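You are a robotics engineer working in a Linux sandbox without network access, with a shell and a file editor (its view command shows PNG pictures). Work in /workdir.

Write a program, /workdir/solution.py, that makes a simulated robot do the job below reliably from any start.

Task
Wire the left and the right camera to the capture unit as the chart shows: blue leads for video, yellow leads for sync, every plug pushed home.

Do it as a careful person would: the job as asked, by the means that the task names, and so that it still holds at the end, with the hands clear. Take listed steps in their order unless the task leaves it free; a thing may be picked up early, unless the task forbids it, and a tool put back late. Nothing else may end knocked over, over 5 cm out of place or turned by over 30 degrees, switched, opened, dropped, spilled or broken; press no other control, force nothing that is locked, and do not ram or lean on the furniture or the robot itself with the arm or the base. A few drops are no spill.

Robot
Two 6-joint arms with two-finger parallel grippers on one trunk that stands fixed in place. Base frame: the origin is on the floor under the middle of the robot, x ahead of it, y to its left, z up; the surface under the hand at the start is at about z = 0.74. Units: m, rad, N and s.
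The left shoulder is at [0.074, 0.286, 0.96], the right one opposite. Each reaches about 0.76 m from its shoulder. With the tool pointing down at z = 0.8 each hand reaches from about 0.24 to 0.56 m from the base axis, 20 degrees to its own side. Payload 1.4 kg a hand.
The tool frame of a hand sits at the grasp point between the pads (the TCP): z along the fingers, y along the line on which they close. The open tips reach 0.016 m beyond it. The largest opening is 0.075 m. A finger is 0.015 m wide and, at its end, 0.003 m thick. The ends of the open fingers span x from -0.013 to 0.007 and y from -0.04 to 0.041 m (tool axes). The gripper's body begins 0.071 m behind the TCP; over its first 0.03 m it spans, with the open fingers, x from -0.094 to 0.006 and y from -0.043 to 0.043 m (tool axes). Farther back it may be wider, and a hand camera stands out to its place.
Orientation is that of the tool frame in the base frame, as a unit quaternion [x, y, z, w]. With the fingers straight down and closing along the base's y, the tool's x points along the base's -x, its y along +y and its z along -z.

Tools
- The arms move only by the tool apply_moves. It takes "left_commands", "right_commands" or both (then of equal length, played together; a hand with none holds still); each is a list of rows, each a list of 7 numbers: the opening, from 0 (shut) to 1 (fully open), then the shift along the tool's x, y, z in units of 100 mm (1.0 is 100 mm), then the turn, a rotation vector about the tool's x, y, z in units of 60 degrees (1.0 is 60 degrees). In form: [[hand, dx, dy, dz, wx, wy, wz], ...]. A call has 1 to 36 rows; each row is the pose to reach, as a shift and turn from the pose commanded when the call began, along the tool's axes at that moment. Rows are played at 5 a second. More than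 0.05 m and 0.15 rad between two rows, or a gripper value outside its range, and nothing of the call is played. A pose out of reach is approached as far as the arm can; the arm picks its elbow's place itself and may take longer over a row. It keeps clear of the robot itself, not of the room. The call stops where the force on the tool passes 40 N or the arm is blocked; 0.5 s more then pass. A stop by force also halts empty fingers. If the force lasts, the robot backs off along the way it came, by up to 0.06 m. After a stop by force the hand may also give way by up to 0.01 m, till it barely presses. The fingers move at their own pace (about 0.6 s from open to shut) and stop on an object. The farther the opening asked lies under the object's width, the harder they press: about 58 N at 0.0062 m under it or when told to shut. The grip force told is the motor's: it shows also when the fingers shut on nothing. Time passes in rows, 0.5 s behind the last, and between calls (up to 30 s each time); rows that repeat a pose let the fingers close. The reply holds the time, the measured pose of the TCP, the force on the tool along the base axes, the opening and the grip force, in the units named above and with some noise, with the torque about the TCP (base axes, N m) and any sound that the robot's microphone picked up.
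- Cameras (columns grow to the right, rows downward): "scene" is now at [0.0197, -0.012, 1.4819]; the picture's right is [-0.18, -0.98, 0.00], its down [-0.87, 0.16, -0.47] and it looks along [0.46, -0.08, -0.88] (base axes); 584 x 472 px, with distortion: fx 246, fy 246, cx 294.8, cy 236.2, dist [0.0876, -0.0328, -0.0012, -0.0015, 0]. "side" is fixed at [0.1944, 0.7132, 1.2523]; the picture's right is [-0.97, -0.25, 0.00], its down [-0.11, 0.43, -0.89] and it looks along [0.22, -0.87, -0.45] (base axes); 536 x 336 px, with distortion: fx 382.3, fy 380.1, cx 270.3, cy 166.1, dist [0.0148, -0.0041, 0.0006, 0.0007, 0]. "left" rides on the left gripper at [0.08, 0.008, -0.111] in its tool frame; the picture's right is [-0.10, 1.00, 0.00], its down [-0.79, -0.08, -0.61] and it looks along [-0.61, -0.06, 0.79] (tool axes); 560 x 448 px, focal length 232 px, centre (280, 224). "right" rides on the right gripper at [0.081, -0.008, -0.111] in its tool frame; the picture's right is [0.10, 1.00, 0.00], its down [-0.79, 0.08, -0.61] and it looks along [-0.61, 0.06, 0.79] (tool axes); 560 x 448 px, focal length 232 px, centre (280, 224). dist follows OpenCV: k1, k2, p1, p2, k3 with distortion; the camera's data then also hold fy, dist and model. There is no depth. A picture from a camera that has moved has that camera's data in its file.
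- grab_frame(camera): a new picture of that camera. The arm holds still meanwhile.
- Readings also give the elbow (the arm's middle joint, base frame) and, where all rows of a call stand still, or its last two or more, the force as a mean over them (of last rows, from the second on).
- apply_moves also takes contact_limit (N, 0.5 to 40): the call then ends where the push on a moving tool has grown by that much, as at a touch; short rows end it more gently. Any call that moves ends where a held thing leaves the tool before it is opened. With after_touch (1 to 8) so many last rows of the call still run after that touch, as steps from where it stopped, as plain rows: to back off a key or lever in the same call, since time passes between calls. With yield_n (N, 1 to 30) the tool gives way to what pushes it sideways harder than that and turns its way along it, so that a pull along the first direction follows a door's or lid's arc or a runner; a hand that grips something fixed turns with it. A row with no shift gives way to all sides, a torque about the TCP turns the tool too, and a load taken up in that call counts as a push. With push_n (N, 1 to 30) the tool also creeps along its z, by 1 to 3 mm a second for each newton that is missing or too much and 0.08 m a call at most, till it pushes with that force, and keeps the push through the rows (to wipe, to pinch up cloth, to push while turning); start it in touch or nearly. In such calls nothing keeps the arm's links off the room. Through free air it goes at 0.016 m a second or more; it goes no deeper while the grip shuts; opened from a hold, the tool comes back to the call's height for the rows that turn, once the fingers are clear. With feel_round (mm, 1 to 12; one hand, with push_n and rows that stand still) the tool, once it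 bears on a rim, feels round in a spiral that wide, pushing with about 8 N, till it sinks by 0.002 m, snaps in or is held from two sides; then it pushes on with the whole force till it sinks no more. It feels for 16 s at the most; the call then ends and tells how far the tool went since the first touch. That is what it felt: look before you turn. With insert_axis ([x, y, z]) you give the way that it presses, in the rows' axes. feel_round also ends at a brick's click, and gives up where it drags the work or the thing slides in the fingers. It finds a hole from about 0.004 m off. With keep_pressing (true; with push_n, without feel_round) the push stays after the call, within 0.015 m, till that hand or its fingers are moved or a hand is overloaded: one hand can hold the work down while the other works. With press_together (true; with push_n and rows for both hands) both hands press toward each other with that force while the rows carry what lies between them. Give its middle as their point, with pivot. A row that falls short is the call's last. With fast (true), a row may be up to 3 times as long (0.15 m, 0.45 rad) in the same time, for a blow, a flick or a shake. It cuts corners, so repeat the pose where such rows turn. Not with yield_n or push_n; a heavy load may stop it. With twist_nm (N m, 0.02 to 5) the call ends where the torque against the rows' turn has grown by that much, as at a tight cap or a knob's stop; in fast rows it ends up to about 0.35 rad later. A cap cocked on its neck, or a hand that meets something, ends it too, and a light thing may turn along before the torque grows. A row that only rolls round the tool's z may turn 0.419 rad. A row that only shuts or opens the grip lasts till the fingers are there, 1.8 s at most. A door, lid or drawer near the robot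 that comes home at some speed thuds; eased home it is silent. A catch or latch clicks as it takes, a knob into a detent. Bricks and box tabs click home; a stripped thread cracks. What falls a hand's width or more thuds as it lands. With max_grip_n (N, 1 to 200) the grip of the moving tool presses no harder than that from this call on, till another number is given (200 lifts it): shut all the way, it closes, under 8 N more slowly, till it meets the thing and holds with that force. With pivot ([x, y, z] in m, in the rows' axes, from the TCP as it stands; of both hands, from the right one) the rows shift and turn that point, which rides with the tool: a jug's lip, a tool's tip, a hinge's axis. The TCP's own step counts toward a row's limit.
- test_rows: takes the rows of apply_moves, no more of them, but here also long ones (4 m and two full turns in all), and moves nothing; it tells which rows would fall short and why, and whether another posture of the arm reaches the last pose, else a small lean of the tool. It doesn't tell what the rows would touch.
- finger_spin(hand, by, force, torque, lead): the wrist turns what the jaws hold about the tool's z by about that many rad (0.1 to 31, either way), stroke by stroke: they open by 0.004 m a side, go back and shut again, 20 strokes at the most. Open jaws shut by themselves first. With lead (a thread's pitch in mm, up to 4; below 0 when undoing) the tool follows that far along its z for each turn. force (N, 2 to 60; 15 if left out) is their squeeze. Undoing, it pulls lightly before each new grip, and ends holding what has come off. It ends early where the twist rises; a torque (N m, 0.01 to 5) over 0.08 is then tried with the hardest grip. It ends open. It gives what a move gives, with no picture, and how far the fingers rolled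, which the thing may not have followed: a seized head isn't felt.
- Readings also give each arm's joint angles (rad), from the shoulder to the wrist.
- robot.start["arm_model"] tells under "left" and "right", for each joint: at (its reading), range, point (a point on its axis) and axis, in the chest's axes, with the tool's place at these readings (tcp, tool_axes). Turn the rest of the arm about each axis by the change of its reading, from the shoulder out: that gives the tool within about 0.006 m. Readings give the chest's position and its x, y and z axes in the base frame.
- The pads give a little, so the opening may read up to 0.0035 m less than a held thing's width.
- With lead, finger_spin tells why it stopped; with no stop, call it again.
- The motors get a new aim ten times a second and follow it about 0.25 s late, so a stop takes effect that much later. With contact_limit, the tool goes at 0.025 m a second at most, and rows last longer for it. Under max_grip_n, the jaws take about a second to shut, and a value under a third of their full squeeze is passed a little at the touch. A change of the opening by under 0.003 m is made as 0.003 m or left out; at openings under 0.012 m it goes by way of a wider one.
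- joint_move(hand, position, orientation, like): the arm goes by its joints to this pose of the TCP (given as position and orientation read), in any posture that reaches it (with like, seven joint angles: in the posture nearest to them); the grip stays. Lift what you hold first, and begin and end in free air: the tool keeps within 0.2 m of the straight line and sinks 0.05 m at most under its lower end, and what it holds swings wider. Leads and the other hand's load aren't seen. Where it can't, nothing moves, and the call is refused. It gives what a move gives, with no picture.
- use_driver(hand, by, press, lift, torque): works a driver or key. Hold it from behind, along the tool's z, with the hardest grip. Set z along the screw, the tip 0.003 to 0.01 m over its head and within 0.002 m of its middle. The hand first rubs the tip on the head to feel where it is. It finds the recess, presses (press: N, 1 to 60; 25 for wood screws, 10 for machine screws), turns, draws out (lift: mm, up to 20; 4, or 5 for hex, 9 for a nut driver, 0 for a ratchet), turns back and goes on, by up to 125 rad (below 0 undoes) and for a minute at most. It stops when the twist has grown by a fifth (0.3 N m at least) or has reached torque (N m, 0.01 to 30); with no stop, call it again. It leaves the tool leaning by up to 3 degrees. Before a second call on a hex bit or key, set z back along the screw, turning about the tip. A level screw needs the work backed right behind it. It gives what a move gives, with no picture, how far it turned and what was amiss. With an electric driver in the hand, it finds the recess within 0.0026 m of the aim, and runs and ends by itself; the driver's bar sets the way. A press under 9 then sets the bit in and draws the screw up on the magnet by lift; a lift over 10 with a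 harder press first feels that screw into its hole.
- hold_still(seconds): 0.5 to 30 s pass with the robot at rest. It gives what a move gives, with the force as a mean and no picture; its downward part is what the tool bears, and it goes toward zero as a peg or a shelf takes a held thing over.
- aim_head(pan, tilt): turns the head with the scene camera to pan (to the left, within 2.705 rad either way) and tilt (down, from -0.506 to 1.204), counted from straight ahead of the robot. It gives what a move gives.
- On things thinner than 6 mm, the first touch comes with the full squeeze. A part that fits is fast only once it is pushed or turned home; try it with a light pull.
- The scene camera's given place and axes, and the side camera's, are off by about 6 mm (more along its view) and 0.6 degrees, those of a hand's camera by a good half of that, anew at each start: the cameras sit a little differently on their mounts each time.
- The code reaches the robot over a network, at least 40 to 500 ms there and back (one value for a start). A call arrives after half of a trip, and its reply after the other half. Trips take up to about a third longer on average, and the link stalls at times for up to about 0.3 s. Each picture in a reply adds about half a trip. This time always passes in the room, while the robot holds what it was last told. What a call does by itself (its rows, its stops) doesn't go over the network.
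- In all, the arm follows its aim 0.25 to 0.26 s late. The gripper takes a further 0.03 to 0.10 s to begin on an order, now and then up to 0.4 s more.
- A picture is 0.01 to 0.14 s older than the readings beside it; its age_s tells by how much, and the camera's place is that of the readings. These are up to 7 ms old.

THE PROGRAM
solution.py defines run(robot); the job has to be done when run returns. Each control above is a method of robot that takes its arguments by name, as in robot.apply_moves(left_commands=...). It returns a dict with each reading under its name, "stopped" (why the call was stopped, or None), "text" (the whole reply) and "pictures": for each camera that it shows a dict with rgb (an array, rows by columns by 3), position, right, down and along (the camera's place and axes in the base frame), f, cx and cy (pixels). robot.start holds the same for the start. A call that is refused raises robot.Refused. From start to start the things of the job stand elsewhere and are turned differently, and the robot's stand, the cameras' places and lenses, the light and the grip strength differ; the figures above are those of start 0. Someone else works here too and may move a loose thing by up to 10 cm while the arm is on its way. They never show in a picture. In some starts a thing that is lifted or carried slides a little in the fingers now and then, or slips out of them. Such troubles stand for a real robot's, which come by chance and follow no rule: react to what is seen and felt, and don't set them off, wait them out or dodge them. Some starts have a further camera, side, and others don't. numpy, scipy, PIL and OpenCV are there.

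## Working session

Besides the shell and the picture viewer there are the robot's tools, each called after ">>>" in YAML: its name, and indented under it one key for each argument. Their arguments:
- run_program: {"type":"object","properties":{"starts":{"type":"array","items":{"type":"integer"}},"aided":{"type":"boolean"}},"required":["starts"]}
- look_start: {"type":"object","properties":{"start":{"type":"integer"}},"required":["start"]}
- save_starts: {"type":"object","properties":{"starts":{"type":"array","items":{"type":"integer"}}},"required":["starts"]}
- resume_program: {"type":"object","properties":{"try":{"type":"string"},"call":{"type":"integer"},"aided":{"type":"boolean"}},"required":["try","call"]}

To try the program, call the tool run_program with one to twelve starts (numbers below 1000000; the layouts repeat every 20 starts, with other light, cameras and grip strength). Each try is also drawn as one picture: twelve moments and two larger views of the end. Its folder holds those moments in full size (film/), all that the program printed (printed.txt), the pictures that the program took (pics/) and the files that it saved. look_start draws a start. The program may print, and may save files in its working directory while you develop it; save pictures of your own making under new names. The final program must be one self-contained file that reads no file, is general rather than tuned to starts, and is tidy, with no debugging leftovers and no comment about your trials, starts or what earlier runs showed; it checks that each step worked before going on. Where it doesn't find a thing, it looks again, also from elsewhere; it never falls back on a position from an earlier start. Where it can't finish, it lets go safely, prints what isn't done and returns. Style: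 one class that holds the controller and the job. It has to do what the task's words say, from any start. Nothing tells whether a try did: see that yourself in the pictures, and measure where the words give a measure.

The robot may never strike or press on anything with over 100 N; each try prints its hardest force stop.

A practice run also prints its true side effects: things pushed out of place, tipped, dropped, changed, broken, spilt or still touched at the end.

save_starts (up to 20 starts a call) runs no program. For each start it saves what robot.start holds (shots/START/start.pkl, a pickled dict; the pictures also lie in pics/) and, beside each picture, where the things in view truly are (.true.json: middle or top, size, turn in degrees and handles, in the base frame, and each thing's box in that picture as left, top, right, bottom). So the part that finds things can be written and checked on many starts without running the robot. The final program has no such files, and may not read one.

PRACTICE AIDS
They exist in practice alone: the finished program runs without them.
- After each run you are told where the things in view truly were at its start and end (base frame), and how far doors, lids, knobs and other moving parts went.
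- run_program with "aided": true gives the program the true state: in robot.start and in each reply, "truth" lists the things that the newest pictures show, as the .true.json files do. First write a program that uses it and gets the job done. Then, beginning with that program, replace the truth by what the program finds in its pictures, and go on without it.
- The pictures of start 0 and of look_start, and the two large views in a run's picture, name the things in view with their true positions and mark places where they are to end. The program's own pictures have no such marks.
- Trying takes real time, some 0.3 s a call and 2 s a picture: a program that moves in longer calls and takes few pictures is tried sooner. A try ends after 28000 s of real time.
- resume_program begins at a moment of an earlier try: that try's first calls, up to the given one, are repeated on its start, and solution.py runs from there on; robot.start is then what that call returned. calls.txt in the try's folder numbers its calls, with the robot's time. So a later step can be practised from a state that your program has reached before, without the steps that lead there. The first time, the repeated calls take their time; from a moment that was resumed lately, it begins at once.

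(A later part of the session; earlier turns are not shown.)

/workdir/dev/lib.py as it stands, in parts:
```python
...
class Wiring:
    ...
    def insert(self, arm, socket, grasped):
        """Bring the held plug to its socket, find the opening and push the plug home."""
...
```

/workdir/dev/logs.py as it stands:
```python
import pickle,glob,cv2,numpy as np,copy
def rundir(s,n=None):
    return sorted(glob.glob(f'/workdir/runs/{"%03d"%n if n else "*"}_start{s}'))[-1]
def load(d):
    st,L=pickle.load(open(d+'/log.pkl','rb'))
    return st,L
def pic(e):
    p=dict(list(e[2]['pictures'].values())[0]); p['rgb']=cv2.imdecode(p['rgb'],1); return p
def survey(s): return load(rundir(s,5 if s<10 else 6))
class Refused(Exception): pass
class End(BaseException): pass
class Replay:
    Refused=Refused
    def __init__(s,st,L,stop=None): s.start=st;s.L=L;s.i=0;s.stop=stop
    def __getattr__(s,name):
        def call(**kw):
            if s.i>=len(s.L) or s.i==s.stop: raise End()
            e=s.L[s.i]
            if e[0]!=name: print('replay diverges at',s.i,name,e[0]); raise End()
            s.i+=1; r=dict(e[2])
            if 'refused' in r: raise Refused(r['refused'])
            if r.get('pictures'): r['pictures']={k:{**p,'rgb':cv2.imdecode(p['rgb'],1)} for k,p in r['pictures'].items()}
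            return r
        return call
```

```bash
cd /workdir; for s in 5 8 ; do echo == $s; grep -v ' slid ' runs/011_start$s/trace.txt | grep -v ' held ' | grep -v SURVEY| cut -c1-170; done
```

```text
== 5
26 PLUG IN ('camera', 'left', 1) left -20 0.0332 [495.1 463.7 747. ] 102.0
29 hover 54 0.9818 [  0.1   1.2  -1.9  -1.   61.5 -43.8]
30 touch 0.003 [ 0.3  0.2  0.2 -1.3 -3.6  4.1] [ 0.9 -1.4  4.2]
31 down 50 0.9804 [  5.1   0.3  -0.9  -5.7  14.3 -49.4] [-1.6 -3.1 -0.2]
32 shut 0.0125
38 stroke [0. 0.] [-13.5   2.7  -1.9] [-4.7  2.4 -6.2] [-4.7  2.3 -6.2] [-4.6  0.2  1.1]
42 stroke [0. 0.] [-15.1   0.9  -5.5] [-4.5  0.8 -4.1] [-4.5  0.6 -4.3] [-5.6  0.6  1. ]
46 stroke [0.  1.8] [-15.7  -0.   -3.2] [-2.5 -0.1  1.4] [ 2.4 -0.   1.6] [-4.2  0.5 -0.5]
50 stroke [ 0.  -1.8] [1.9 0.1 1.3] [3.2 0.  2.1] [ 4.1 -0.3  2.3] [-4.2  1.   2.6]
51 push 22 [-7.2 -0.2  2.1  1.9 -3.9  0.1] False
53 push 29 [ -3.2  -0.1   3.4   2.3 -23.1   0.1] True
64 PLUG IN ('unit', 'left', 1) left 10 0.0308 [420.3 -62.8 747. ] -114.0
68 hover 53 1.0 [ 0.5  1.9  1.3  3.2 31.1 75. ]
69 touch 0.003 [ 0.1  0.6  1.8 -1.3  2.9 -1.7] [-0.8  2.1  4.4]
70 down 48 1.0 [ 1.1 -0.7 -0.5  4.1 -6.3 -0.1] [-0.7  0.7 -0. ]
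71 shut 0.0125
78 stroke [0. 0.] [-13.2  -2.7   3.1] [-0.5 -0.3  0.2] [ 5.1 -0.2  0.5] [-5.1  0.8  1.8]
79 push 22 [ -2.7  -0.8   0.2 -12.2 -18.6  -2.7] True
90 PLUG IN ('camera', 'right', 0) right 0 0.0312 [ 395.5 -233.9  747. ] -84.0
93 hover 70 1.0 [ -0.1  -4.5  -1.8  10.4  34.6 -43.1]
94 touch 0.003 [0.9 0.7 3.7 7.9 3.2 3.5] [ 0.7 -1.4  2. ]
95 down 63 0.9692 [  7.4   0.6  -4.2 -13.    7.9   0.7] [0.6 0.9 0.1]
96 shut 0.0146
102 stroke [0. 0.] [-10.1   1.9   6.6] [4.6 1.5 3.9] [4.7 1.5 4. ] [-4.6 -1.3  0.7]
103 push 22 [-8.4  1.1  3.5  6.5 -0.2  0.6] False
105 push 29 [-8.5  0.4  3.3  5.8  0.2  1.1] False
107 push 36 [ -8.2  -0.2   4.4  10.4 -10.7  -0. ] False
109 pull 6 [-6.8 -1.1 -3.3]
113 stroke [0. 0.] [-15.3  -4.4 -10.2] [ 3.   1.  -2.8] [ 7.8  0.2 -1.5] [-3.7 -1.1  0.9]
114 push 22 [  0.5   1.2  -1.7  13.8 -28.8  -2.4] False
116 push 29 [  5.9  -0.1  -1.2  18.  -46.8  -8.2] True
127 PLUG IN ('unit', 'right', 0) left 0 0.0312 [431.  258.1 747. ] 60.0
130 hover 63 0.9403 [ -1.9   0.7   0.7 -17.5  53.9 -11.1]
131 touch 0.003 [ 2.  -2.8  7.  -8.9 -6.3 16.4] [0.1 0.5 2.3]
131 SETBACK the fingers came down on something
142 PLUG IN ('unit', 'right', 0) left 10 0.0336 [431.  258.1 747. ] 60.0
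145 hover 54 0.806 [ -1.1   1.    0.2 -26.1  27.1   4.8]
146 touch 0.003 [ 2.5 -2.4  7.3 -7.1 -2.5  3.4] [-0.5  0.   1.1]
146 SETBACK the fingers came down on something
157 PLUG IN ('unit', 'right', 0) left -10 0.0336 [431.  258.1 747. ] 60.0
160 hover 66 1.0 [ -1.   -0.   -0.1   9.4  50.1 -21. ]
161 touch 0.003 [  3.6  -2.5   7.3  -9.  -13.   14.2] [ 1.2 -1.8  1.9]
161 SETBACK the fingers came down on something
172 PLUG IN ('unit', 'right', 0) left 20 0.036 [431.  258.1 747. ] 60.0
175 hover 60 0.9091 [ -2.2   0.9   0.6 -39.   42.8   0.3]
176 touch 0.003 [ 3.7 -2.1  8.5 -8.8 -5.9 12.6] [0.5 0.5 1.9]
176 SETBACK the fingers came down on something
187 PLUG IN ('unit', 'right', 0) left -20 0.036 [431.  258.1 747. ] 60.0
190 hover 67 1.0 [ -1.   -0.3  -0.2  32.6  43.3 -14.3]
191 touch 0.003 [ 1.7 -1.6  6.8 -9.3 -6.4 19.5] [ 0.2 -0.9  2. ]
191 SETBACK the fingers came down on something
202 PLUG IN ('unit', 'right', 0) left 0 0.0312 [431.  258.1 747. ] 60.0
205 hover 66 0.9851 [-1.5  0.7  0.2 12.6 51.5 -8.7]
206 touch 0.003 [  2.7  -2.    8.  -10.6 -10.6  19.7] [-0.4 -0.2  1.9]
206 SETBACK the fingers came down on something
217 PLUG IN ('unit', 'right', 0) left 10 0.0336 [431.  258.1 747. ] 60.0
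220 hover 44 0.6667 [ 1.3  1.8 -1.2 45.7 10.   6.6]
221 touch 0.003 [ 1.2 -2.   4.6 -6.1  2.   4.4] [-1.5 -0.8  1.7]
222 down 45 0.7143 [ 4.1 -0.4 -2.6 -4.2 24.  14. ] [ 3.6 -0.4  0.2]
224 touch 0.003 [ 4.7 -1.7  8.5 -4.7 -9.6 11.5] [0.3 0.5 2.1]
224 SETBACK the fingers came down on something
235 PLUG IN ('unit', 'right', 0) left -10 0.0336 [431.  258.1 747. ] 60.0
238 hover 63 0.9265 [ -1.4  -0.1   0.3  15.7  35.7 -21. ]
239 touch 0.003 [ 2.6 -2.1  7.2 -6.5 -6.8 17.6] [ 0.1 -0.5  2.4]
239 SETBACK the fingers came down on something
250 PLUG IN ('unit', 'right', 0) left 20 0.036 [431.  258.1 747. ] 60.0
253 hover 60 0.9091 [ -2.9   0.4   1.1 -22.3  50.4   1.5]
254 touch 0.003 [ 3.7 -1.7  8.6 -4.5 -1.3  4.5] [0.2 1.1 1.3]
254 SETBACK the fingers came down on something
265 PLUG IN ('unit', 'right', 0) left -20 0.036 [431.  258.1 747. ] 60.0
268 hover 66 1.0 [ -0.9  -0.3  -0.   38.   49.7 -20.7]
269 touch 0.003 [ 2.1 -1.8  6.9 -6.5 -2.5 17.7] [ 0.6 -1.7  1.8]
269 SETBACK the fingers came down on something
280 RESTAGE ('unit', 'right', 0) left 0 10 [431.  258.1 747. ] 60.0 [34.2  9.2  0.   0.   0.   0. ]
283 hover 66 0.9706 [ -4.1  -0.8   0.4  -8.1  40.9 -20.2]
284 touch 0.003 [ 2.7 -3.1  7.6 -8.8 -9.5 17.7] [0.3 0.8 1.7]
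284 SETBACK the fingers came down on something
295 RESTAGE ('unit', 'right', 0) left 15 10 [431.  258.1 747. ] 60.0 [34.2  9.2  0.   0.   0.   0. ]
298 hover 52 0.7647 [ -2.6   0.8  -1.6  68.    4.8 -11.3]
299 touch 0.003 [  2.4  -1.7   9.1 -10.4  -9.5  17.8] [-0.8 -0.4  2. ]
299 SETBACK the fingers came down on something
310 RESTAGE ('unit', 'right', 0) left -15 10 [431.  258.1 747. ] 60.0 [34.2  9.2  0.   0.   0.   0. ]
313 hover 68 0.9855 [ -3.4  -1.7  -0.4  11.1  34.  -14.3]
314 touch 0.003 [ 1.7 -2.5  7.6 -9.5 -4.4 13.5] [0.9 0.7 1.9]
314 SETBACK the fingers came down on something
== 8
26 PLUG IN ('camera', 'right', 1) right 10 0.0308 [ 490. -218.  747.] -90.0
29 hover 53 1.0 [-0.4 -4.2 -2.4 -0.7 25.1 27.3]
30 touch 0.003 [ 0.8 -1.4 -2.3 -3.1  1.8 -2. ] [1.2 0.6 2.8]
31 touch 0.006 [ 0.9 -1.2 -2.6 -2.6  0.7 -1.7] [2.9 0.8 4.8]
32 down 49 1.0 [-1.1 -0.2 -0.6 -4.  -6.3  4.7] [2.1 1.1 0. ]
33 shut 0.0124
39 stroke [0. 0.] [-13.9   3.6   0.4] [-2.3  1.1 -4.4] [-2.3  0.9 -4.6] [-4.8  0.   0.7]
43 stroke [0. 0.] [-17.1  -2.7  -5.8] [-2.5 -0.1 -3.6] [-2.4 -0.2 -3.5] [-5.1 -0.3 -0.4]
47 stroke [0.  1.8] [-14.3  -2.1  -2.1] [-0.4 -0.5  0.8] [ 0.6 -0.8  0.9] [-6.  -1.  -0.1]
51 stroke [ 0.  -1.8] [-15.6  -2.6  -6.6] [-2.5 -0.3 -3.2] [-2.4 -0.3 -3.7] [-5.4 -1.4  0.6]
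55 stroke [1.8 0. ] [-15.9   0.2  -3.6] [-2.6  2.6 -0.9] [-2.4  2.6 -0.9] [-4.5 -0.4  0. ]
59 stroke [-1.8  0. ] [-15.2  -2.5  -3. ] [-0.6 -0.1  1.2] [ 2.  -0.3  1.2] [-4.3  1.7  2.2]
63 stroke [0.  3.5] [-14.1  -3.7   0. ] [-2.7 -2.8  1.7] [-2.7 -3.   1.7] [-5.2  0.1  1.5]
67 stroke [ 0.  -3.5] [-15.4  -2.4  -6. ] [-2.4 -0.  -4.1] [-2.2  0.  -4. ] [-5.4 -0.6  1.2]
68 SETBACK the plug does not go into the right camera's sync socket
82 PLUG IN ('camera', 'right', 0) right 0 0.0312 [ 407.5 -333.9  747. ] -84.0
86 hover 63 1.0 [ -1.2  -1.   -0.4  11.3  13.4 -22.2]
87 touch 0.003 [-3.7 -0.8  1.8 -3.5 11.6  1.5] [-2.  -0.1  9.4]
88 down 42 0.9767 [ 1.9  0.7 -1.  18.5 18.5  7.6] [ 2.7 -3.8  0.2]
89 shut 0.0152
95 stroke [0. 0.] [-8.1  0.4 -1.6] [ 4.1  0.8 -0.7] [ 7.5  0.2 -0.5] [-3.8 -0.7  1.4]
96 push 22 [ -1.7   1.4  -0.2  15.5 -15.4   5.6] False
98 push 29 [ -0.1  -0.8  -0.   17.3 -20.9   0.7] False
100 push 36 [  4.5  -0.7   0.8  29.4 -61.2  -1.3] True
111 PLUG IN ('unit', 'right', 0) left 0 0.0312 [369.5 203.9 747. ] 84.0
114 hover 64 0.9846 [  0.4   1.1  -1.   -1.5  36.1 -31.4]
115 touch 0.003 [  5.2  -4.7   5.2 -13.2  -5.3  18.6] [-0.5  0.1  2.6]
116 down 35 0.7778 [ -5.9   0.9  -1.1 -14.1 -17.1  -2.1] [11.9 -6.5  0.2]
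118 touch 0.003 [ 5.1 -3.2  5.2 -2.3 -7.9 15.6] [ 1.2 -0.3  1.7]
119 down 30 0.5769 [ -2.5   0.7  -0.5   4.3   2.  -17.7] [15.6 -6.4  0.2]
121 touch 0.003 [  6.1  -3.3   5.7 -15.5  -6.2  11.4] [0.  0.4 1.9]
121 SETBACK the fingers came down on something
132 PLUG IN ('unit', 'right', 0) left -10 0.0336 [374.9 203.7 747. ] 78.0
135 hover 64 0.9846 [-0.3  3.2 -1.4  2.7 28.6 40.6]
136 touch 0.003 [  4.6  -4.2   4.7 -10.   -5.9   9.2] [ 0.2 -0.4  1.7]
137 down 26 0.619 [-0.   0.9 -2.9 -8.7 55.6  5.3] [ 6.3 -8.   0.5]
139 touch 0.003 [ 3.8 -2.   4.  -4.8 -4.6 20.6] [-0.8  0.8  2.4]
140 down 33 0.55 [  -0.8   -2.4   -0.8  -28.1  -14.  -164. ] [17.3 -5.9  0.9]
142 touch 0.003 [ 4.1 -4.4  3.1 -5.5  3.3 13.9] [ 3.  -2.3 -1.6]
143 down 11 0.2292 [-2.9  1.9 -0.6  6.2 -1.9 21.1] [ 9.4 -7.1  0.4]
143 SETBACK a video plug is not between the fingers
154 PLUG IN ('unit', 'right', 0) left -20 0.036 [374.9 203.7 747. ] 78.0
157 hover 65 0.9848 [ 0.6  2.4 -1.5 19.7 12.  44.2]
158 touch 0.003 [  3.5  -5.5   5.  -13.7  -1.8  11.3] [ 0.  -1.2  1.9]
159 down 31 0.6596 [  3.2  -1.2  -4.   -2.   30.8 -25.6] [ 1.6 -7.3  0.2]
161 touch 0.003 [ 5.6 -2.9  6.2 -7.9 -6.1 18.6] [1.2 0.5 1.8]
161 SETBACK the fingers came down on something
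172 PLUG IN ('unit', 'right', 0) right 20 0.036 [374.9 203.7 747. ] 78.0
176 hover 55 0.9016 [-0.1  2.7 -1.9 19.7 43.  69.1]
177 touch 0.003 [-0.7 -0.4 -0.2 -2.2  3.2 -3. ] [-5.8 -5.5  0.4]
178 down 50 0.8475 [ 4.6  4.4 -1.1  6.6 -2.5 36.8] [-2.3 -1.9 -0. ]
179 shut 0.0152
186 stroke [0. 0.] [-23.5   2.1   3.8] [-1.1  1.   1. ] [4.  1.4 0.7] [-5.4 -3.7  3.8]
187 push 22 [ -4.1   1.7   1.4   5.2 -14.6  -0.1] True
198 PLUG IN ('camera', 'left', 1) left 0 0.0284 [492.4 261.4 747. ] 42.0
201 hover 63 1.0 [ -4.4   1.4   1.1  -6.7  39.2 -41.3]
202 touch 0.003 [-4.7 22.1  3.4  4.3 12.6 57.3] [ 0.2 -0.1  2.7]
203 down 25 0.9259 [  0.6  -3.1  -0.6  -5.3 -36.3   8.7] [13.4 22.9  0.4]
205 touch 0.003 [-5.1 20.7  2.8 -2.5 15.7 54.3] [-3.8  1.8  1.2]
206 down 22 0.88 [  5.3  -3.3  -0.3   5.8 -20.3  13.2] [12.9 21.1 -0. ]
208 touch 0.003 [-5.  19.7  2.1 -6.1 18.5 53.1] [-4.4  2.2  1.5]
209 down 18 0.75 [  3.9  -3.3  -0.3   3.9 -23.5   6.2] [11.2 20.5 -0.3]
209 SETBACK a sync plug is not between the fingers
220 PLUG IN ('camera', 'left', 1) left 0 0.0284 [501.3 254.2 747. ] 36.0
223 hover 61 1.0 [-4.9  3.   0.8  3.7 40.3 27.5]
224 touch 0.003 [-5.1 20.3  2.5 -9.1 15.9 50.7] [-0.1  0.2  1.5]
225 down 7 0.25 [ -5.6  -0.4  -0.6  -0.2 -36.1  17. ] [16.8 19.3  0.1]
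225 SETBACK a sync plug is not between the fingers
236 PLUG IN ('camera', 'left', 1) left 10 0.0308 [503.3 250.2 747. ] 36.0
239 hover 62 1.0 [ -5.4   1.6   1.4  -2.4  43.6 -11.4]
240 touch 0.003 [-4.1 22.1  4.2 -4.4 17.8 53.5] [0.  0.2 2.1]
241 down 6 0.2222 [ -0.7   0.5  -0.1   0.9  -5.7 -24.8] [13.7 19.8  0.6]
241 SETBACK a sync plug is not between the fingers
252 PLUG IN ('camera', 'left', 1) left 0 0.0284 [508.1 243.  747. ] 30.0
255 hover 60 1.0 [-3.3  3.1  0.7  4.8 36.5 31. ]
256 touch 0.003 [ -4.3  20.9   4.2 -10.8  11.3  52.1] [0.7 1.3 2.9]
257 down 24 1.0 [  2.1  -2.7  -0.6  -4.8 -37.5  10.9] [10.7 22.1  0. ]
259 touch 0.003 [ -3.6  20.5   3.4 -12.3  11.9  50.1] [-3.9  2.2  2. ]
260 down 13 0.5909 [  6.   -2.   -0.3  -4.5 -12.5  30.3] [12.7 19.8 -0. ]
260 SETBACK a sync plug is not between the fingers
271 PLUG IN ('camera', 'left', 1) left 10 0.0308 [514.1 241.  747. ] 30.0
274 hover 62 1.0 [-5.8  3.1  1.3 11.2 44.  37.6]
275 touch 0.003 [-4.  22.6  5.  -3.1 15.3 53.7] [0.2 0.1 2. ]
276 down 21 0.525 [  -5.1   -5.2   -0.4    1.1  -36.2 -142.8] [15.7 25.3 -0. ]
278 touch 0.003 [-3.9 22.5  3.4 -5.7 12.7 56. ] [1.4 0.6 1.9]
279 down 13 0.7222 [  6.6   2.3   0.1   3.   24.7 119.7] [ 9.9 22.8  0. ]
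279 SETBACK a sync plug is not between the fingers
290 PLUG IN ('camera', 'left', 1) left 0 0.0284 [518.1 237.  747. ] 30.0
293 hover 62 1.0 [-5.7  2.2  1.  -2.2 37.5 -8.3]
294 touch 0.003 [-5.2 22.3  2.6 -4.4 17.7 53.3] [ 1.1 -0.4  3.3]
295 down 23 1.0 [  0.4  -2.   -0.4  -2.2 -29.  -13.8] [ 8.  23.5  0.3]
297 touch 0.003 [-3.5 21.6  2.6  0.1 12.7 51.4] [-4.1  1.6  0.9]
298 down 20 0.9524 [  5.6  -2.   -0.2  -5.8 -14.9  13.1] [ 9.5 21.7  0.2]
300 touch 0.003 [-3.  20.9  2.5 -9.  17.5 53.6] [-4.   1.9  1.9]
301 down 14 0.6667 [ 4.5 -1.1 -0.2  3.2 -7.7 32.5] [10.8 20.1  0.1]
301 SETBACK a sync plug is not between the fingers
312 PLUG IN ('camera', 'left', 1) left 10 0.0308 [522.1 235.  747. ] 30.0
315 hover 63 1.0 [ -6.1   0.4   1.2  -6.   43.6 -18.3]
316 touch 0.003 [-3.1 23.5  4.4 -6.6 11.1 49.3] [0.7 0.2 2. ]
317 down 21 0.5385 [  -4.9   -4.6   -0.4   -0.8  -38.  -141.9] [14.8 25.5  0.4]
319 touch 0.003 [-3.  21.9  4.  -6.  14.8 53.9] [ 0.6 -0.1  2.7]
320 down 14 0.4375 [-2.1 -0.1 -0.3  5.1  9.9 -5.3] [16.7 22.6  0.4]
320 SETBACK a sync plug is not between the fingers
331 PLUG IN ('camera', 'left', 1) left 0 0.0284 [528.8 225.7 747. ] 24.0
334 hover 61 1.0 [-5.3  3.9  0.6 -0.9 34.  30.2]
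335 touch 0.003 [-3.3 21.   4.  -8.8 11.8 52.9] [0.3 0.2 2.1]
336 down 22 1.0 [  1.5  -2.8  -0.4  -2.9 -31.4   1.4] [ 9.7 22.2  0.2]
338 touch 0.003 [-3.1 22.6  2.2 -6.2 18.2 47.7] [-3.9  1.3  0.8]
339 down 20 0.9091 [  4.2  -0.4  -0.4  -7.6 -23.2  11.2] [ 9.7 21.2  0.1]
341 touch 0.003 [ -4.8  21.3   1.8 -13.1  16.1  52.7] [ 1.3 -0.4  1.8]
342 down 15 0.75 [  3.1   0.2  -0.3   4.5 -16.6  20.2] [ 8.  20.4 -0.1]
342 SETBACK a sync plug is not between the fingers
353 PLUG IN ('camera', 'left', 1) left 10 0.0308 [530.8 223.7 747. ] 24.0
356 hover 62 1.0 [-6.3  2.6  1.2 -0.9 40.8 16. ]
357 touch 0.003 [-3.6 21.2  3.  -9.3 13.  51.6] [0.5 0.6 2.5]
358 down 3 0.1111 [-1.   1.7 -0.1  1.1 -8.8  7.6] [ 9.5 19.2  0.4]
358 SETBACK a sync plug is not between the fingers
369 PLUG IN ('camera', 'left', 1) left 0 0.0214 [535.3 216.3 747. ] 18.0
372 hover 60 1.0 [-6.9  2.9  0.2  0.4 34.4 36.7]
373 touch 0.003 [-3.6 20.9  3.1 -7.8 17.5 48.3] [-0.5  0.3  2.6]
374 down 21 1.0 [  0.2   0.8  -0.4  -3.1 -25.   12.7] [ 8.3 19.5  0.2]
376 touch 0.003 [ -3.1  20.8   3.8 -14.6  13.   47.3] [ 1.2 -0.1  2.5]
377 down 15 0.6818 [  5.4   0.3  -0.3  -3.1 -11.5  28.8] [10.5 18.9  0.1]
377 SETBACK a sync plug is not between the fingers
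```

```bash
cd /workdir; cat > dev/show.py <<'EOF'
import sys; sys.path.insert(0,'/workdir/dev')
from logs import *
np.set_printoptions(precision=3, suppress=True, linewidth=200)
d=rundir(int(sys.argv[1]), int(sys.argv[4]) if len(sys.argv)>4 else None); st,L=load(d)
for i in range(int(sys.argv[2]),int(sys.argv[3])):
    n,kw,r=L[i]
    if 'refused' in r: print(i,n,'REFUSED',r['refused']); continue
    if n=='grab_frame': print(i,n,kw); continue
    h='left' if ('left_commands' in kw or kw.get('hand')=='left') else 'right'
    print(i,n,h,len(kw.get(h+'_commands',[])),'t',r['time'],'q',np.array(r[h+'_joint angles']),'p',np.array(r[h+'_position']),'F',r[h+'_contact_force'],'stop',r['stopped'])
    extra=[l for l in r['text'].split('\n') if not l.startswith(('left_','right_','time','chest','head'))]
    print('    ',' '.join(extra)[:400])
EOF
python dev/show.py 1 338 344; python dev/show.py 8 198 206; python dev/show.py 0 466 471; python dev/show.py 1 458 465;  python dev/show.py 1 493 500
python - <<'EOF'
import sys; sys.path.insert(0,'/workdir/dev')
from logs import *
st,L=load(rundir(1)); print(st['arm_model']['left'])
EOF
```

```text
338 apply_moves right 13 t 693.2 q [-0.574  0.133  0.     1.719  1.333  1.548 -0.031] p [ 0.273 -0.435  0.973] F [3.8, -1.6, 1.6] stop None
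     right joints allow a turn about the tool's z of: [2.269, -2.094] stops so far: 20
339 apply_moves left 23 t 698.6 q [0.401 0.422 0.    2.033 0.874 2.136 1.927] p [0.358 0.233 0.814] F [0.2, 0.5, 0.5] stop None
     left joints allow a turn about the tool's z of: [4.189, 0.0] stops so far: 20
340 grab_frame {'camera': 'left'}
341 apply_moves left 29 t 705.2 q [0.415 0.489 0.    2.098 0.7   2.149 1.887] p [0.36  0.228 0.781] F [-1.7, 1.8, 1.5] stop None
     left joints allow a turn about the tool's z of: [4.014, -0.175] stops so far: 20
342 apply_moves left 2 t 706.2 q [0.276 0.38  0.    2.154 0.773 2.149 1.881] p [0.346 0.277 0.803] F [3.0, -1.5, -0.1] stop None
     left joints allow a turn about the tool's z of: [4.189, 0.0] stops so far: 20
343 apply_moves left 3 t 707.3 q [0.274 0.379 0.    2.157 0.78  2.143 1.881] p [0.343 0.277 0.803] F [2.4, -1.6, -1.5] stop None
     left joints allow a turn about the tool's z of: [4.189, 0.0] stops so far: 20
198 apply_moves right 13 t 464.7 q [-0.606  0.026  0.     1.819  1.285  1.6   -0.079] p [ 0.251 -0.442  0.975] F [1.4, -0.7, 1.3] stop None
     right joints allow a turn about the tool's z of: [2.269, -2.094] stops so far: 2
199 apply_moves left 18 t 469.0 q [0.19  0.609 0.    1.848 0.356 2.035 0.84 ] p [0.482 0.265 0.79 ] F [1.3, 0.3, 1.8] stop None
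     left joints allow a turn about the tool's z of: [2.967, -1.222] stops so far: 2
200 grab_frame {'camera': 'left'}
201 apply_moves left 16 t 473.2 q [0.197 0.675 0.    1.918 0.201 2.042 0.803] p [0.477 0.265 0.755] F [0.2, -0.1, 2.7] stop None
     left joints allow a turn about the tool's z of: [2.967, -1.222] stops so far: 2
202 grab_frame {'camera': 'left'}
203 apply_moves left 6 t 475.4 q [0.199 0.604 0.    1.915 0.291 2.042 0.803] p [0.471 0.265 0.779] F [0.3, 0.3, -2.6] stop None
     left joints allow a turn about the tool's z of: [2.967, -1.222] stops so far: 2
204 apply_moves left 14 t 479.0 q [0.209 0.67  0.    1.908 0.227 2.042 0.827] p [0.476 0.26  0.758] F [-3.8, 1.8, 1.2] stop None
     left joints allow a turn about the tool's z of: [2.967, -1.222] stops so far: 2
205 grab_frame {'camera': 'left'}
466 apply_moves left 14 t 1099.1 q [-0.607  0.059  0.     1.798  1.314  1.541 -0.058] p [0.256 0.433 0.973] F [-0.2, -0.9, 2.0] stop None
     left joints allow a turn about the tool's z of: [2.094, -2.269] stops so far: 8
467 apply_moves right 21 t 1103.3 q [ 0.546 -0.236  0.     2.625  0.892  2.161  1.911] p [ 0.219 -0.271  0.844] F [-0.3, -2.1, 1.7] stop None
     right hand out of reach, approached as far as the arm can: row 17 (row 17: the arm would meet the robot's body; short by 0.029 m and 0.017 rad) right joints allow a turn about the tool's z of: [0.0, -2.793] stops so far: 8
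468 joint_move right 0 t 1104.2 q [ 0.546 -0.236  0.     2.625  0.888  2.159  1.909] p [ 0.22  -0.27   0.844] F [0.4, -1.4, -0.1] stop None
     stops so far: 8
469 apply_moves right 1 t 1105.1 q [ 0.543 -0.237  0.     2.625  0.888  2.159  1.908] p [ 0.221 -0.271  0.844] F [0.1, 0.4, 0.9] stop None
     right joints allow a turn about the tool's z of: [0.0, -1.745] stops so far: 8
470 apply_moves right 3 t 1106.5 q [ 0.543 -0.237  0.     2.625  0.888  2.159  1.908] p [ 0.221 -0.271  0.844] F [0.8, -0.2, 0.4] stop None
     right joints allow a turn about the tool's z of: [0.0, -1.745] stops so far: 8
458 apply_moves left 14 t 989.8 q [-0.726  0.134  0.     1.634  1.374  1.623 -0.086] p [0.249 0.484 0.993] F [0.7, 0.4, 2.1] stop None
     left joints allow a turn about the tool's z of: [2.094, -2.269] stops so far: 20
459 apply_moves right 18 t 993.2 q [0.911 0.045 0.    2.515 0.07  1.758 0.319] p [ 0.256 -0.075  0.822] F [0.4, -0.2, 2.8] stop None
     right hand out of reach, approached as far as the arm can: row 14 (row 14: the arm would meet the robot's body; short by 0.011 m and 0.0 rad) right joints allow a turn about the tool's z of: [1.745, -1.396] stops so far: 20
460 grab_frame {'camera': 'right'}
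461 apply_moves right 24 t 996.6 q [0.909 0.052 0.    2.512 0.047 1.752 0.314] p [ 0.259 -0.071  0.823] F [0.0, 0.1, 2.5] stop None
     right hand out of reach, approached as far as the arm can: row 13 (row 13: the arm would meet the robot's body; short by 0.004 m and 0.0 rad) right joints allow a turn about the tool's z of: [1.745, -1.222] stops so far: 20
462 joint_move right 0 t 997.4 q [0.909 0.052 0.    2.512 0.045 1.754 0.314] p [ 0.26  -0.071  0.823] F [-0.1, 0.7, 0.1] stop None
     stops so far: 20
463 apply_moves right 1 t 998.2 q [0.908 0.052 0.    2.512 0.045 1.754 0.314] p [ 0.26  -0.071  0.823] F [-1.2, 0.0, 0.2] stop None
     right joints allow a turn about the tool's z of: [1.745, -1.396] stops so far: 20
464 apply_moves right 3 t 999.4 q [0.908 0.052 0.    2.512 0.045 1.754 0.314] p [ 0.26  -0.071  0.823] F [-0.7, 0.1, 0.2] stop None
     right joints allow a turn about the tool's z of: [1.745, -1.396] stops so far: 20
493 apply_moves left 14 t 1071.8 q [-0.728  0.133  0.     1.628  1.377  1.623 -0.084] p [0.249 0.484 0.994] F [-0.1, -0.2, 1.8] stop None
     left joints allow a turn about the tool's z of: [1.92, -2.269] stops so far: 20
494 apply_moves right 15 t 1074.7 q [0.637 0.058 0.    2.531 0.098 1.861 0.49 ] p [ 0.306 -0.153  0.814] F [0.6, 0.5, 1.4] stop None
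     right hand out of reach, approached as far as the arm can: row 11 (row 11: the arm would meet the robot's body; short by 0.007 m and 0.0 rad) right joints allow a turn about the tool's z of: [1.571, -2.793] stops so far: 20
495 grab_frame {'camera': 'right'}
496 apply_moves right 22 t 1077.8 q [0.628 0.054 0.    2.541 0.059 1.829 0.445] p [ 0.309 -0.149  0.815] F [-0.7, 1.5, 3.1] stop None
     right hand out of reach, approached as far as the arm can: row 12 (row 12: the arm would meet the robot's body; short by 0.005 m and 0.0 rad) right joints allow a turn about the tool's z of: [1.571, -2.618] stops so far: 20
497 joint_move right 0 t 1078.6 q [0.63  0.054 0.    2.541 0.059 1.831 0.445] p [ 0.309 -0.149  0.815] F [0.5, 0.0, 0.8] stop None
     stops so far: 20
498 apply_moves right 1 t 1079.4 q [0.63  0.054 0.    2.541 0.059 1.831 0.445] p [ 0.309 -0.149  0.815] F [-0.4, -0.5, 0.0] stop None
     right joints allow a turn about the tool's z of: [1.571, -2.618] stops so far: 20
499 apply_moves right 3 t 1080.6 q [0.63  0.054 0.    2.541 0.059 1.831 0.445] p [ 0.309 -0.149  0.815] F [0.1, 1.2, 0.3] stop None
     right joints allow a turn about the tool's z of: [1.571, -2.618] stops so far: 20
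{'at': [0.47124, 0.14643, 0.0, 1.61408, 1.36712, 1.5523, 0.45658], 'range': [[-2.58309, 3.01942], [-1.53589, 2.05949], [0.0, 0.0], [0.03491, 3.05433], [-1.53589, 1.53589], [0.03491, 3.10669], [-2.05949, 2.05949]], 'point': [[0.06, 0.3, -0.0409], [0.0778, 0.2909, 0.0], [0.0778, 0.2909, 0.0], [0.1121, 0.2734, 0.2612], [0.3366, 0.1591, 0.2739], [0.3727, 0.1407, 0.2005], [0.3377, 0.1578, 0.1646]], 'axis': [[0.0, 0.0, -1.0], [0.4539, 0.891, 0.0], [0.0, 0.0, 0.0], [0.4539, 0.891, 0.0], [0.4539, 0.891, 0.0], [0.891, -0.4539, 0.0141], [-0.0042, 0.0228, 0.9997]], 'slides': [False, False, False, False, False, False, False], 'tcp': [0.2942, 0.1555, 0.0335], 'tool_axes': [[-0.9999, 0.0146, -0.0045], [0.0147, 0.9996, -0.0227], [0.0042, -0.0228, -0.9997]]}
```

```bash
cd /workdir; python - <<'EOF'
import sys,re; sys.path.insert(0,'/workdir/dev')
from logs import *
for s in (0,1,5,8):
    st,L=load(rundir(s)); print('==',s)
    for i,(n,kw,r) in enumerate(L):
        if 'refused' in r: print(i,n,'REFUSED',r['refused'][:200], kw.get('hand')); continue
        if 'out of reach' in r['text']:
            print(i, re.findall(r'(\w+ hand out of reach.*)', r['text'])[0][:200], r['stopped'])
    print(L[5][2].keys())
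EOF
```

```text
== 0
467 right hand out of reach, approached as far as the arm can: row 17 (row 17: the arm would meet the robot's body; short by 0.029 m and 0.017 rad) None
481 right hand out of reach, approached as far as the arm can: row 17 (row 17: the arm would meet the robot's body; short by 0.031 m and 0.017 rad) None
dict_keys(['stopped', 'text', 'taken', 'truth', 'pictures'])
== 1
217 left hand out of reach, approached as far as the arm can: row 9 (row 9: the arm would meet the other arm; short by 0.006 m and 0.017 rad) None
459 right hand out of reach, approached as far as the arm can: row 14 (row 14: the arm would meet the robot's body; short by 0.011 m and 0.0 rad) None
461 right hand out of reach, approached as far as the arm can: row 13 (row 13: the arm would meet the robot's body; short by 0.004 m and 0.0 rad) None
494 right hand out of reach, approached as far as the arm can: row 11 (row 11: the arm would meet the robot's body; short by 0.007 m and 0.0 rad) None
496 right hand out of reach, approached as far as the arm can: row 12 (row 12: the arm would meet the robot's body; short by 0.005 m and 0.0 rad) None
dict_keys(['stopped', 'text', 'taken', 'truth', 'pictures'])
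== 5
dict_keys(['stopped', 'text', 'taken', 'truth', 'pictures'])
== 8
190 left hand out of reach, approached as far as the arm can: row 11 (row 11: the arm would meet the other arm; short by 0.021 m and 0.035 rad) None
dict_keys(['stopped', 'text', 'taken', 'truth', 'pictures'])
```

```bash
cd /workdir; cat dev/t7.py | head -40; python - <<'EOF'
import pickle,numpy as np,sys,types
np.set_printoptions(precision=3, suppress=True, linewidth=200)
for s in (0,1,5,8):
    S=pickle.load(open(f'/workdir/runs/011_start{s}/states.pkl','rb'))
    print('==',s)
    for st in S[:6]+S[-1:]:
        for h,a in st['arms'].items():
            print(st['call'],h,'aim-q',(a.aim-a.q)*1000,'trail',a.trail[0]*1000,a.trail[1]*1000)
EOF
```

```text
import sys,pickle,os; sys.path.insert(0,'/workdir/dev')
from logs import *
import importlib.util
out={}
for s in (8,12,16):
    d=rundir(s,8); st,L=load(d)
    spec=importlib.util.spec_from_file_location('sol',d+'/solution.py'); m=importlib.util.module_from_spec(spec); spec.loader.exec_module(m)
    rec=[]; R=Replay(st,L)
    of=m.fit_plug
    def fp(view,kind,guess,*a):
        f=of(view,kind,guess,*a); rec.append((R.i,kind,view.rgb.astype(np.float16),view.hidden.copy(),view.f,view.centre,view.pose.copy(),f.pose.copy(),W[0].rig, {h:m.true_tool(a) for h,a in W[0].arms.items()})); return f
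    m.fit_plug=fp
    W=[]; oi=m.Wiring.__init__
    def init(self,robot): oi(self,robot); W.append(self)
    m.Wiring.__init__=init
    m.Logged.save=lambda s:None
    os.chdir('/tmp')
    try: m.run(R)
    except End: pass
    out[s]=rec; print(s,len(rec))
pickle.dump(out,open('/workdir/dev/plugviews.pkl','wb'))
== 0
26 left aim-q [ -4.624 -17.545  11.3    19.861 -15.183 -12.995] trail [ -5. -21. -17. -19. -16. -12.] [ 5. 21. 17. 19. 16. 12.]
26 right aim-q [-12.24  -28.333  15.735  22.178 -19.309 -19.868] trail [ -5. -21. -17. -19. -16. -12.] [ 5. 21. 17. 19. 16. 12.]
83 left aim-q [ -8.305 -18.066   6.594  23.45  -14.282 -17.197] trail [ -5. -21. -17. -19. -16. -12.] [ 5. 21. 17. 19. 16. 12.]
83 right aim-q [ -2.772 -27.402  15.749  24.682 -19.19  -11.05 ] trail [ -5.    -21.    -16.543 -19.    -16.    -12.   ] [ 8.538 21.994 17.    15.867 17.393 12.   ]
110 left aim-q [ -8.851 -22.871  15.733  16.986 -16.496 -19.114] trail [ -7.481 -21.    -18.595 -19.    -19.442 -11.741] [ 5.    21.398 17.    19.525 16.    12.   ]
110 right aim-q [ -8.483 -17.864   5.987  26.429 -17.131 -13.632] trail [ -5.    -21.    -16.543 -19.    -16.    -12.   ] [ 8.538 21.994 17.    15.867 17.393 12.   ]
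134 left aim-q [ -9.195 -22.597  15.381  19.448 -18.074 -21.348] trail [ -7.481 -21.    -18.595 -19.    -19.442 -11.741] [ 5.    21.398 17.    19.525 16.    12.   ]
134 right aim-q [ -9.618 -21.707  14.439  23.151 -18.03  -15.456] trail [ -7.306 -21.    -18.809 -19.    -18.266 -13.023] [ 8.538 22.866 17.    18.264 17.393 12.   ]
160 left aim-q [ -9.208 -18.605  16.123  16.677 -16.858 -18.191] trail [ -7.271 -21.    -19.768 -19.    -17.541 -13.8  ] [ 5.    21.435 17.    22.832 16.    12.   ]
160 right aim-q [-10.612 -13.292  35.48    5.031 -12.659 -28.1  ] trail [ -7.306 -21.    -18.809 -19.    -18.266 -13.023] [ 8.538 22.866 17.    18.264 17.393 12.   ]
196 left aim-q [ -7.207 -16.544  12.979  20.129 -14.935 -15.082] trail [ -7.271 -21.    -19.768 -19.    -17.541 -13.8  ] [ 5.    21.435 17.    22.832 16.    12.   ]
196 right aim-q [-13.853 -15.171  36.382   2.052 -10.968 -28.006] trail [ -7.306 -21.    -15.516 -19.    -18.266 -13.023] [ 4.519 29.433 17.    18.264 13.27  12.   ]
480 left aim-q [-15.833 -15.156  64.696 -27.684   2.947 -39.541] trail [ -7.271 -21.    -19.768 -19.    -17.541 -13.8  ] [ 5.    21.435 17.    22.832 16.    12.   ]
480 right aim-q [ -8.416 -21.567  11.887  25.656 -17.151 -16.327] trail [-10.329 -21.    -17.497 -19.    -20.364 -14.499] [ 4.519 24.864 17.    18.904 13.27  12.   ]
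== 1
26 left aim-q [ -7.237 -26.167  12.568  22.266 -17.395 -16.975] trail [ -5. -21. -17. -19. -16. -12.] [ 5. 21. 17. 19. 16. 12.]
26 right aim-q [ -9.606 -24.062  27.178  10.216 -18.422 -15.337] trail [ -5. -21. -17. -19. -16. -12.] [ 5. 21. 17. 19. 16. 12.]
137 left aim-q [  1.39  -19.695  15.531  13.516 -17.89   -7.705] trail [ -4.568 -21.    -17.617 -19.    -13.403 -12.   ] [ 5.    20.861 17.    17.436 16.    12.   ]
137 right aim-q [ -1.856 -47.415  21.552  13.677 -10.304 -17.799] trail [ -5. -21. -17. -19. -16. -12.] [ 5. 21. 17. 19. 16. 12.]
169 left aim-q [ -2.018 -20.772  11.856  18.701 -12.985 -14.127] trail [ -4.568 -21.    -15.333 -19.661 -13.403 -14.616] [ 5.    19.151 17.    17.436 16.    12.   ]
169 right aim-q [ -2.395 -85.714  62.204 -13.499  16.183 -27.714] trail [ -5. -21. -17. -19. -16. -12.] [ 5. 21. 17. 19. 16. 12.]
225 left aim-q [199.607  14.397  24.288 -85.874 -21.24   37.513] trail [ -4.568 -21.    -15.333 -19.661 -13.403 -14.616] [ 5.    19.151 17.    17.436 16.    12.   ]
225 right aim-q [ -8.861 -30.493  28.454  13.095 -16.915 -14.818] trail [ -2.75 -21.    -9.35 -19.   -16.   -12.  ] [ 5.   11.55 17.   10.45 16.   12.  ]
309 left aim-q [ 185.358   19.435   44.507 -105.059   -8.517   14.754] trail [ -4.568 -21.    -15.333 -19.661 -13.403 -14.616] [ 5.    19.151 17.    17.436 16.    12.   ]
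309 right aim-q [ -1.411 -20.272  14.244  16.442 -13.443  -8.423] trail [ -5.806 -21.    -12.811 -19.    -16.    -12.   ] [ 5.    13.877 17.    12.406 16.    12.   ]
338 left aim-q [ 180.381   16.206   72.065 -118.401   -6.452    2.129] trail [ -4.568 -21.    -15.333 -19.661 -13.403 -14.616] [ 5.    19.151 17.    17.436 16.    12.   ]
338 right aim-q [-11.384 -28.343  29.237  11.329 -15.762 -16.809] trail [ -6.133 -21.    -17.458 -19.    -13.272 -14.718] [ 5.    17.549 17.    16.057 16.    12.   ]
509 left aim-q [ 173.836   19.325   77.155 -130.153   -3.492   -9.722] trail [ -4.568 -21.    -15.333 -19.661 -13.403 -14.616] [ 5.    19.151 17.    17.436 16.    12.   ]
509 right aim-q [ -7.832 -23.254  21.218  13.92  -11.86  -16.333] trail [ -6.133 -21.    -17.458 -19.    -13.272 -14.718] [ 5.    17.549 17.    16.057 16.    12.   ]
== 5
26 left aim-q [ -4.179 -27.357  18.096  13.375 -19.856 -11.869] trail [ -5. -21. -17. -19. -16. -12.] [ 5. 21. 17. 19. 16. 12.]
26 right aim-q [ -7.488 -23.266  11.417  25.817 -13.458 -10.503] trail [ -5. -21. -17. -19. -16. -12.] [ 5. 21. 17. 19. 16. 12.]
64 left aim-q [ -6.311 -22.093  12.365  18.12  -19.368 -14.162] trail [ -5.    -21.    -19.681 -19.    -16.    -12.   ] [ 5.    21.18  17.    20.815 16.372 12.   ]
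64 right aim-q [-12.001 -20.011  35.358   4.038 -13.252 -27.847] trail [ -5. -21. -17. -19. -16. -12.] [ 5. 21. 17. 19. 16. 12.]
90 left aim-q [ -9.216 -17.141   4.781  20.365 -16.247 -18.568] trail [ -7.318 -21.    -21.925 -19.    -17.197 -14.702] [ 5.    24.914 17.    22.154 16.372 12.   ]
90 right aim-q [-16.538 -20.147  31.296   6.963 -16.173 -32.253] trail [ -5. -21. -17. -19. -16. -12.] [ 5. 21. 17. 19. 16. 12.]
127 left aim-q [-15.43  -13.026  46.741  -9.148 -15.935 -39.191] trail [ -7.318 -21.    -21.925 -19.    -17.197 -14.702] [ 5.    24.914 17.    22.154 16.372 12.   ]
127 right aim-q [-13.956 -25.01   14.796  22.95  -16.718 -16.311] trail [ -7.785 -21.    -10.604 -19.    -19.678 -12.   ] [ 5.    26.275 17.    10.658 16.    12.   ]
142 left aim-q [ -9.335 -20.337  46.78   -5.235 -11.696 -33.54 ] trail [ -7.318 -21.    -21.925 -19.    -17.197 -14.702] [ 5.    24.914 17.    22.154 16.372 12.   ]
142 right aim-q [-15.003 -26.688  18.451  20.639 -14.577 -15.989] trail [ -7.785 -21.    -10.604 -19.    -19.678 -12.   ] [ 5.    26.275 17.    10.658 16.    12.   ]
157 left aim-q [-11.347 -17.023  42.575  -7.217 -12.786 -37.476] trail [ -7.318 -21.    -21.925 -19.    -17.197 -14.702] [ 5.    24.914 17.    22.154 16.372 12.   ]
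157 right aim-q [-11.694 -16.951   1.9    29.033 -18.049 -11.791] trail [ -7.785 -21.    -10.604 -19.    -19.678 -12.   ] [ 5.    26.275 17.    10.658 16.    12.   ]
310 left aim-q [ -8.774 -19.19   50.008 -10.713 -11.909 -36.049] trail [ -7.318 -21.    -21.925 -19.    -17.197 -14.702] [ 5.    24.914 17.    22.154 16.372 12.   ]
310 right aim-q [ -4.36  -26.245  22.525  16.757 -14.276  -6.404] trail [ -7.785 -21.    -10.604 -19.    -19.678 -12.   ] [ 5.    26.275 17.    10.658 16.    12.   ]
== 8
26 left aim-q [ -5.161 -21.114   5.961  23.346 -13.495 -12.742] trail [ -5. -21. -17. -19. -16. -12.] [ 5. 21. 17. 19. 16. 12.]
26 right aim-q [ -7.255 -22.576  16.926  20.978 -17.758 -12.358] trail [ -5. -21. -17. -19. -16. -12.] [ 5. 21. 17. 19. 16. 12.]
82 left aim-q [  1.427 -14.547   5.12   20.498 -13.414  -4.076] trail [ -5. -21. -17. -19. -16. -12.] [ 5. 21. 17. 19. 16. 12.]
82 right aim-q [-16.054 -15.239   0.859  33.478 -15.435 -19.543] trail [ -6.942 -21.    -21.102 -19.    -16.76  -12.776] [ 5.    24.43  17.    21.779 16.    12.   ]
111 left aim-q [ -7.416 -27.71   46.608  -3.729  -2.883 -32.322] trail [ -5. -21. -17. -19. -16. -12.] [ 5. 21. 17. 19. 16. 12.]
111 right aim-q [-14.339 -20.267   9.4    22.425 -13.601 -17.062] trail [ -8.101 -21.    -22.105 -19.    -17.593 -14.335] [ 5.    24.918 17.    20.966 16.    12.   ]
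132 left aim-q [ -9.034 -32.844  45.367   0.87   -6.262 -29.319] trail [ -5. -21. -17. -19. -16. -12.] [ 5. 21. 17. 19. 16. 12.]
132 right aim-q [ -5.414 -11.91    7.736  21.315 -17.332 -10.596] trail [ -8.101 -21.    -22.105 -19.    -17.593 -14.335] [ 5.    24.918 17.    20.966 16.    12.   ]
154 left aim-q [ -5.749 -27.886  50.777  -4.41   -3.754 -27.703] trail [ -5. -21. -17. -19. -16. -12.] [ 5. 21. 17. 19. 16. 12.]
154 right aim-q [ -9.723 -18.308  -1.317  33.99  -16.056 -13.476] trail [ -8.101 -21.    -22.105 -19.    -17.593 -14.335] [ 5.    24.918 17.    20.966 16.    12.   ]
172 left aim-q [ -7.386 -28.02   53.852  -7.659  -4.949 -25.146] trail [ -5. -21. -17. -19. -16. -12.] [ 5. 21. 17. 19. 16. 12.]
172 right aim-q [ -9.753 -23.627  14.319  22.179 -18.214 -11.459] trail [ -8.101 -21.    -22.105 -19.    -17.593 -14.335] [ 5.    24.918 17.    20.966 16.    12.   ]
369 left aim-q [ 47.395 -27.957  49.863 -24.406  -4.414  -7.172] trail [ -5. -21. -17. -19. -16. -12.] [ 5. 21. 17. 19. 16. 12.]
369 right aim-q [ -6.935 -13.574   7.614  18.489 -17.066 -10.657] trail [ -7.465 -21.    -26.157 -19.    -17.575 -15.393] [ 5.    27.69  17.    24.159 16.    12.   ]
```

```bash
cd /workdir; python dev/show.py 1 38 50; python dev/show.py 1 152 160; cat runs/011_start1/printed.txt | tail -30
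```

```text
38 apply_moves left 9 t 85.4 q [ 0.03   0.311  0.     2.309 -0.166  1.625  0.03 ] p [0.453 0.296 0.815] F [-4.4, 0.6, 2.6] stop None
     left joints allow a turn about the tool's z of: [2.094, -2.094]
39 apply_moves left 13 t 88.6 q [ 0.03   0.312  0.     2.309 -0.171  1.627  0.028] p [0.454 0.296 0.816] F [-3.9, -0.7, 3.8] stop None
     left joints allow a turn about the tool's z of: [2.094, -2.094]
40 apply_moves left 17 t 90.9 q [ 0.028  0.309  0.     2.311 -0.178  1.627  0.03 ] p [0.455 0.297 0.817] F [2.8, -0.4, -3.6] stop stopped in row 9 (left hand): the arm was blocked; the commanded pose is now the measured one
     left joints allow a turn about the tool's z of: [2.094, -2.094] stops so far: 1 stopped in row 9 (left hand): the arm was blocked; the commanded pose is now the measured one
41 joint_move left 0 t 91.7 q [ 0.03   0.311  0.     2.313 -0.176  1.627  0.03 ] p [0.454 0.296 0.816] F [3.5, 0.7, -2.2] stop None
     stops so far: 1
42 apply_moves left 19 t 93.9 q [ 0.024  0.298  0.     2.334 -0.218  1.625  0.03 ] p [0.457 0.297 0.819] F [9.2, -0.8, -11.5] stop stopped in row 9 (left hand): the arm was blocked; the commanded pose is now the measured one
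     left joints allow a turn about the tool's z of: [2.094, -2.094] stops so far: 2 stopped in row 9 (left hand): the arm was blocked; the commanded pose is now the measured one
43 joint_move left 0 t 94.7 q [ 0.028  0.305  0.     2.334 -0.211  1.623  0.03 ] p [0.454 0.297 0.816] F [2.1, -0.2, -2.2] stop None
     stops so far: 2
44 apply_moves left 1 t 95.5 q [ 0.028  0.307  0.     2.334 -0.211  1.623  0.03 ] p [0.454 0.296 0.816] F [-0.3, -0.1, -1.0] stop None
     left joints allow a turn about the tool's z of: [2.094, -2.094] stops so far: 2
45 apply_moves left 7 t 97.5 q [ 0.026  0.307  0.     2.334 -0.211  1.621  0.03 ] p [0.454 0.297 0.815] F [0.2, -0.9, 2.2] stop None
     left joints allow a turn about the tool's z of: [2.094, -2.094] stops so far: 2
46 apply_moves left 1 t 98.2 q [ 0.026  0.307  0.     2.334 -0.211  1.621  0.03 ] p [0.454 0.297 0.816] F [-1.0, -0.6, 1.0] stop None
     left joints allow a turn about the tool's z of: [2.094, -2.094] stops so far: 2
47 apply_moves left 9 t 100.6 q [ 0.026  0.305  0.     2.334 -0.209  1.621  0.03 ] p [0.454 0.297 0.816] F [-0.2, 0.2, -0.7] stop None
     left joints allow a turn about the tool's z of: [2.094, -2.094] stops so far: 2
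48 apply_moves left 1 t 101.4 q [ 0.026  0.305  0.     2.334 -0.209  1.621  0.03 ] p [0.454 0.296 0.816] F [-0.1, 0.3, -1.2] stop None
     left joints allow a turn about the tool's z of: [2.094, -2.094] stops so far: 2
49 apply_moves left 11 t 104.2 q [ 0.028  0.321  0.     2.351 -0.175  1.62   0.031] p [0.437 0.296 0.801] F [-0.8, 0.5, -2.3] stop None
     left joints allow a turn about the tool's z of: [2.094, -2.094] stops so far: 2
152 apply_moves left 9 t 303.8 q [ 0.016  0.274  0.     2.384 -0.244  1.599  0.024] p [0.445 0.297 0.817] F [-2.8, -0.7, 0.5] stop None
     left joints allow a turn about the tool's z of: [2.094, -2.094] stops so far: 10
153 apply_moves left 13 t 307.0 q [ 0.016  0.286  0.     2.384 -0.278  1.595  0.023] p [0.451 0.297 0.817] F [0.5, -0.2, -1.2] stop None
     left joints allow a turn about the tool's z of: [2.094, -2.094] stops so far: 10
154 apply_moves left 17 t 309.4 q [ 0.016  0.291  0.     2.382 -0.295  1.597  0.023] p [0.455 0.297 0.818] F [1.3, -1.1, -1.3] stop stopped in row 10 (left hand): the arm was blocked; the commanded pose is now the measured one
     left joints allow a turn about the tool's z of: [2.094, -2.094] stops so far: 11 stopped in row 10 (left hand): the arm was blocked; the commanded pose is now the measured one
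155 joint_move left 0 t 310.2 q [ 0.017  0.291  0.     2.382 -0.293  1.597  0.024] p [0.453 0.297 0.816] F [0.0, 0.5, 0.5] stop None
     stops so far: 11
156 apply_moves left 19 t 312.5 q [ 0.014  0.293  0.     2.402 -0.353  1.595  0.024] p [0.458 0.298 0.818] F [7.0, -0.7, -8.0] stop stopped in row 9 (left hand): the arm was blocked; the commanded pose is now the measured one
     left joints allow a turn about the tool's z of: [2.094, -2.094] heard: snap stops so far: 12 stopped in row 9 (left hand): the arm was blocked; the commanded pose is now the measured one
157 joint_move left 0 t 313.3 q [ 0.016  0.298  0.     2.402 -0.347  1.593  0.024] p [0.457 0.297 0.816] F [3.4, 0.0, -3.1] stop None
     stops so far: 12
158 apply_moves left 1 t 314.1 q [ 0.017  0.298  0.     2.402 -0.347  1.593  0.024] p [0.456 0.296 0.816] F [2.1, -0.2, -2.3] stop None
     left joints allow a turn about the tool's z of: [2.094, -2.094] stops so far: 12
159 apply_moves left 3 t 315.4 q [ 0.017  0.298  0.     2.402 -0.347  1.593  0.024] p [0.456 0.296 0.816] F [0.6, -0.1, -0.6] stop None
     left joints allow a turn about the tool's z of: [2.094, -2.094] stops so far: 12
Setback: the plug does not go into the left camera's video socket
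Setback: the plug does not go into the right camera's sync socket
Setback: the fingers came down on something
Setback: the fingers came down on something
Setback: the fingers came down on something
Setback: a sync plug is not between the fingers
Setback: the right arm was stopped
Setback: the right arm was stopped
Not done: no plug is home in the right camera's video socket
Not done: no plug is home in the right camera's video socket on the unit
Not done: no plug is home in the left camera's sync socket
Not done: no plug is home in the left camera's sync socket on the unit
Not done: no plug is home in the right camera's sync socket on the unit
seated 3 surveys 16
```

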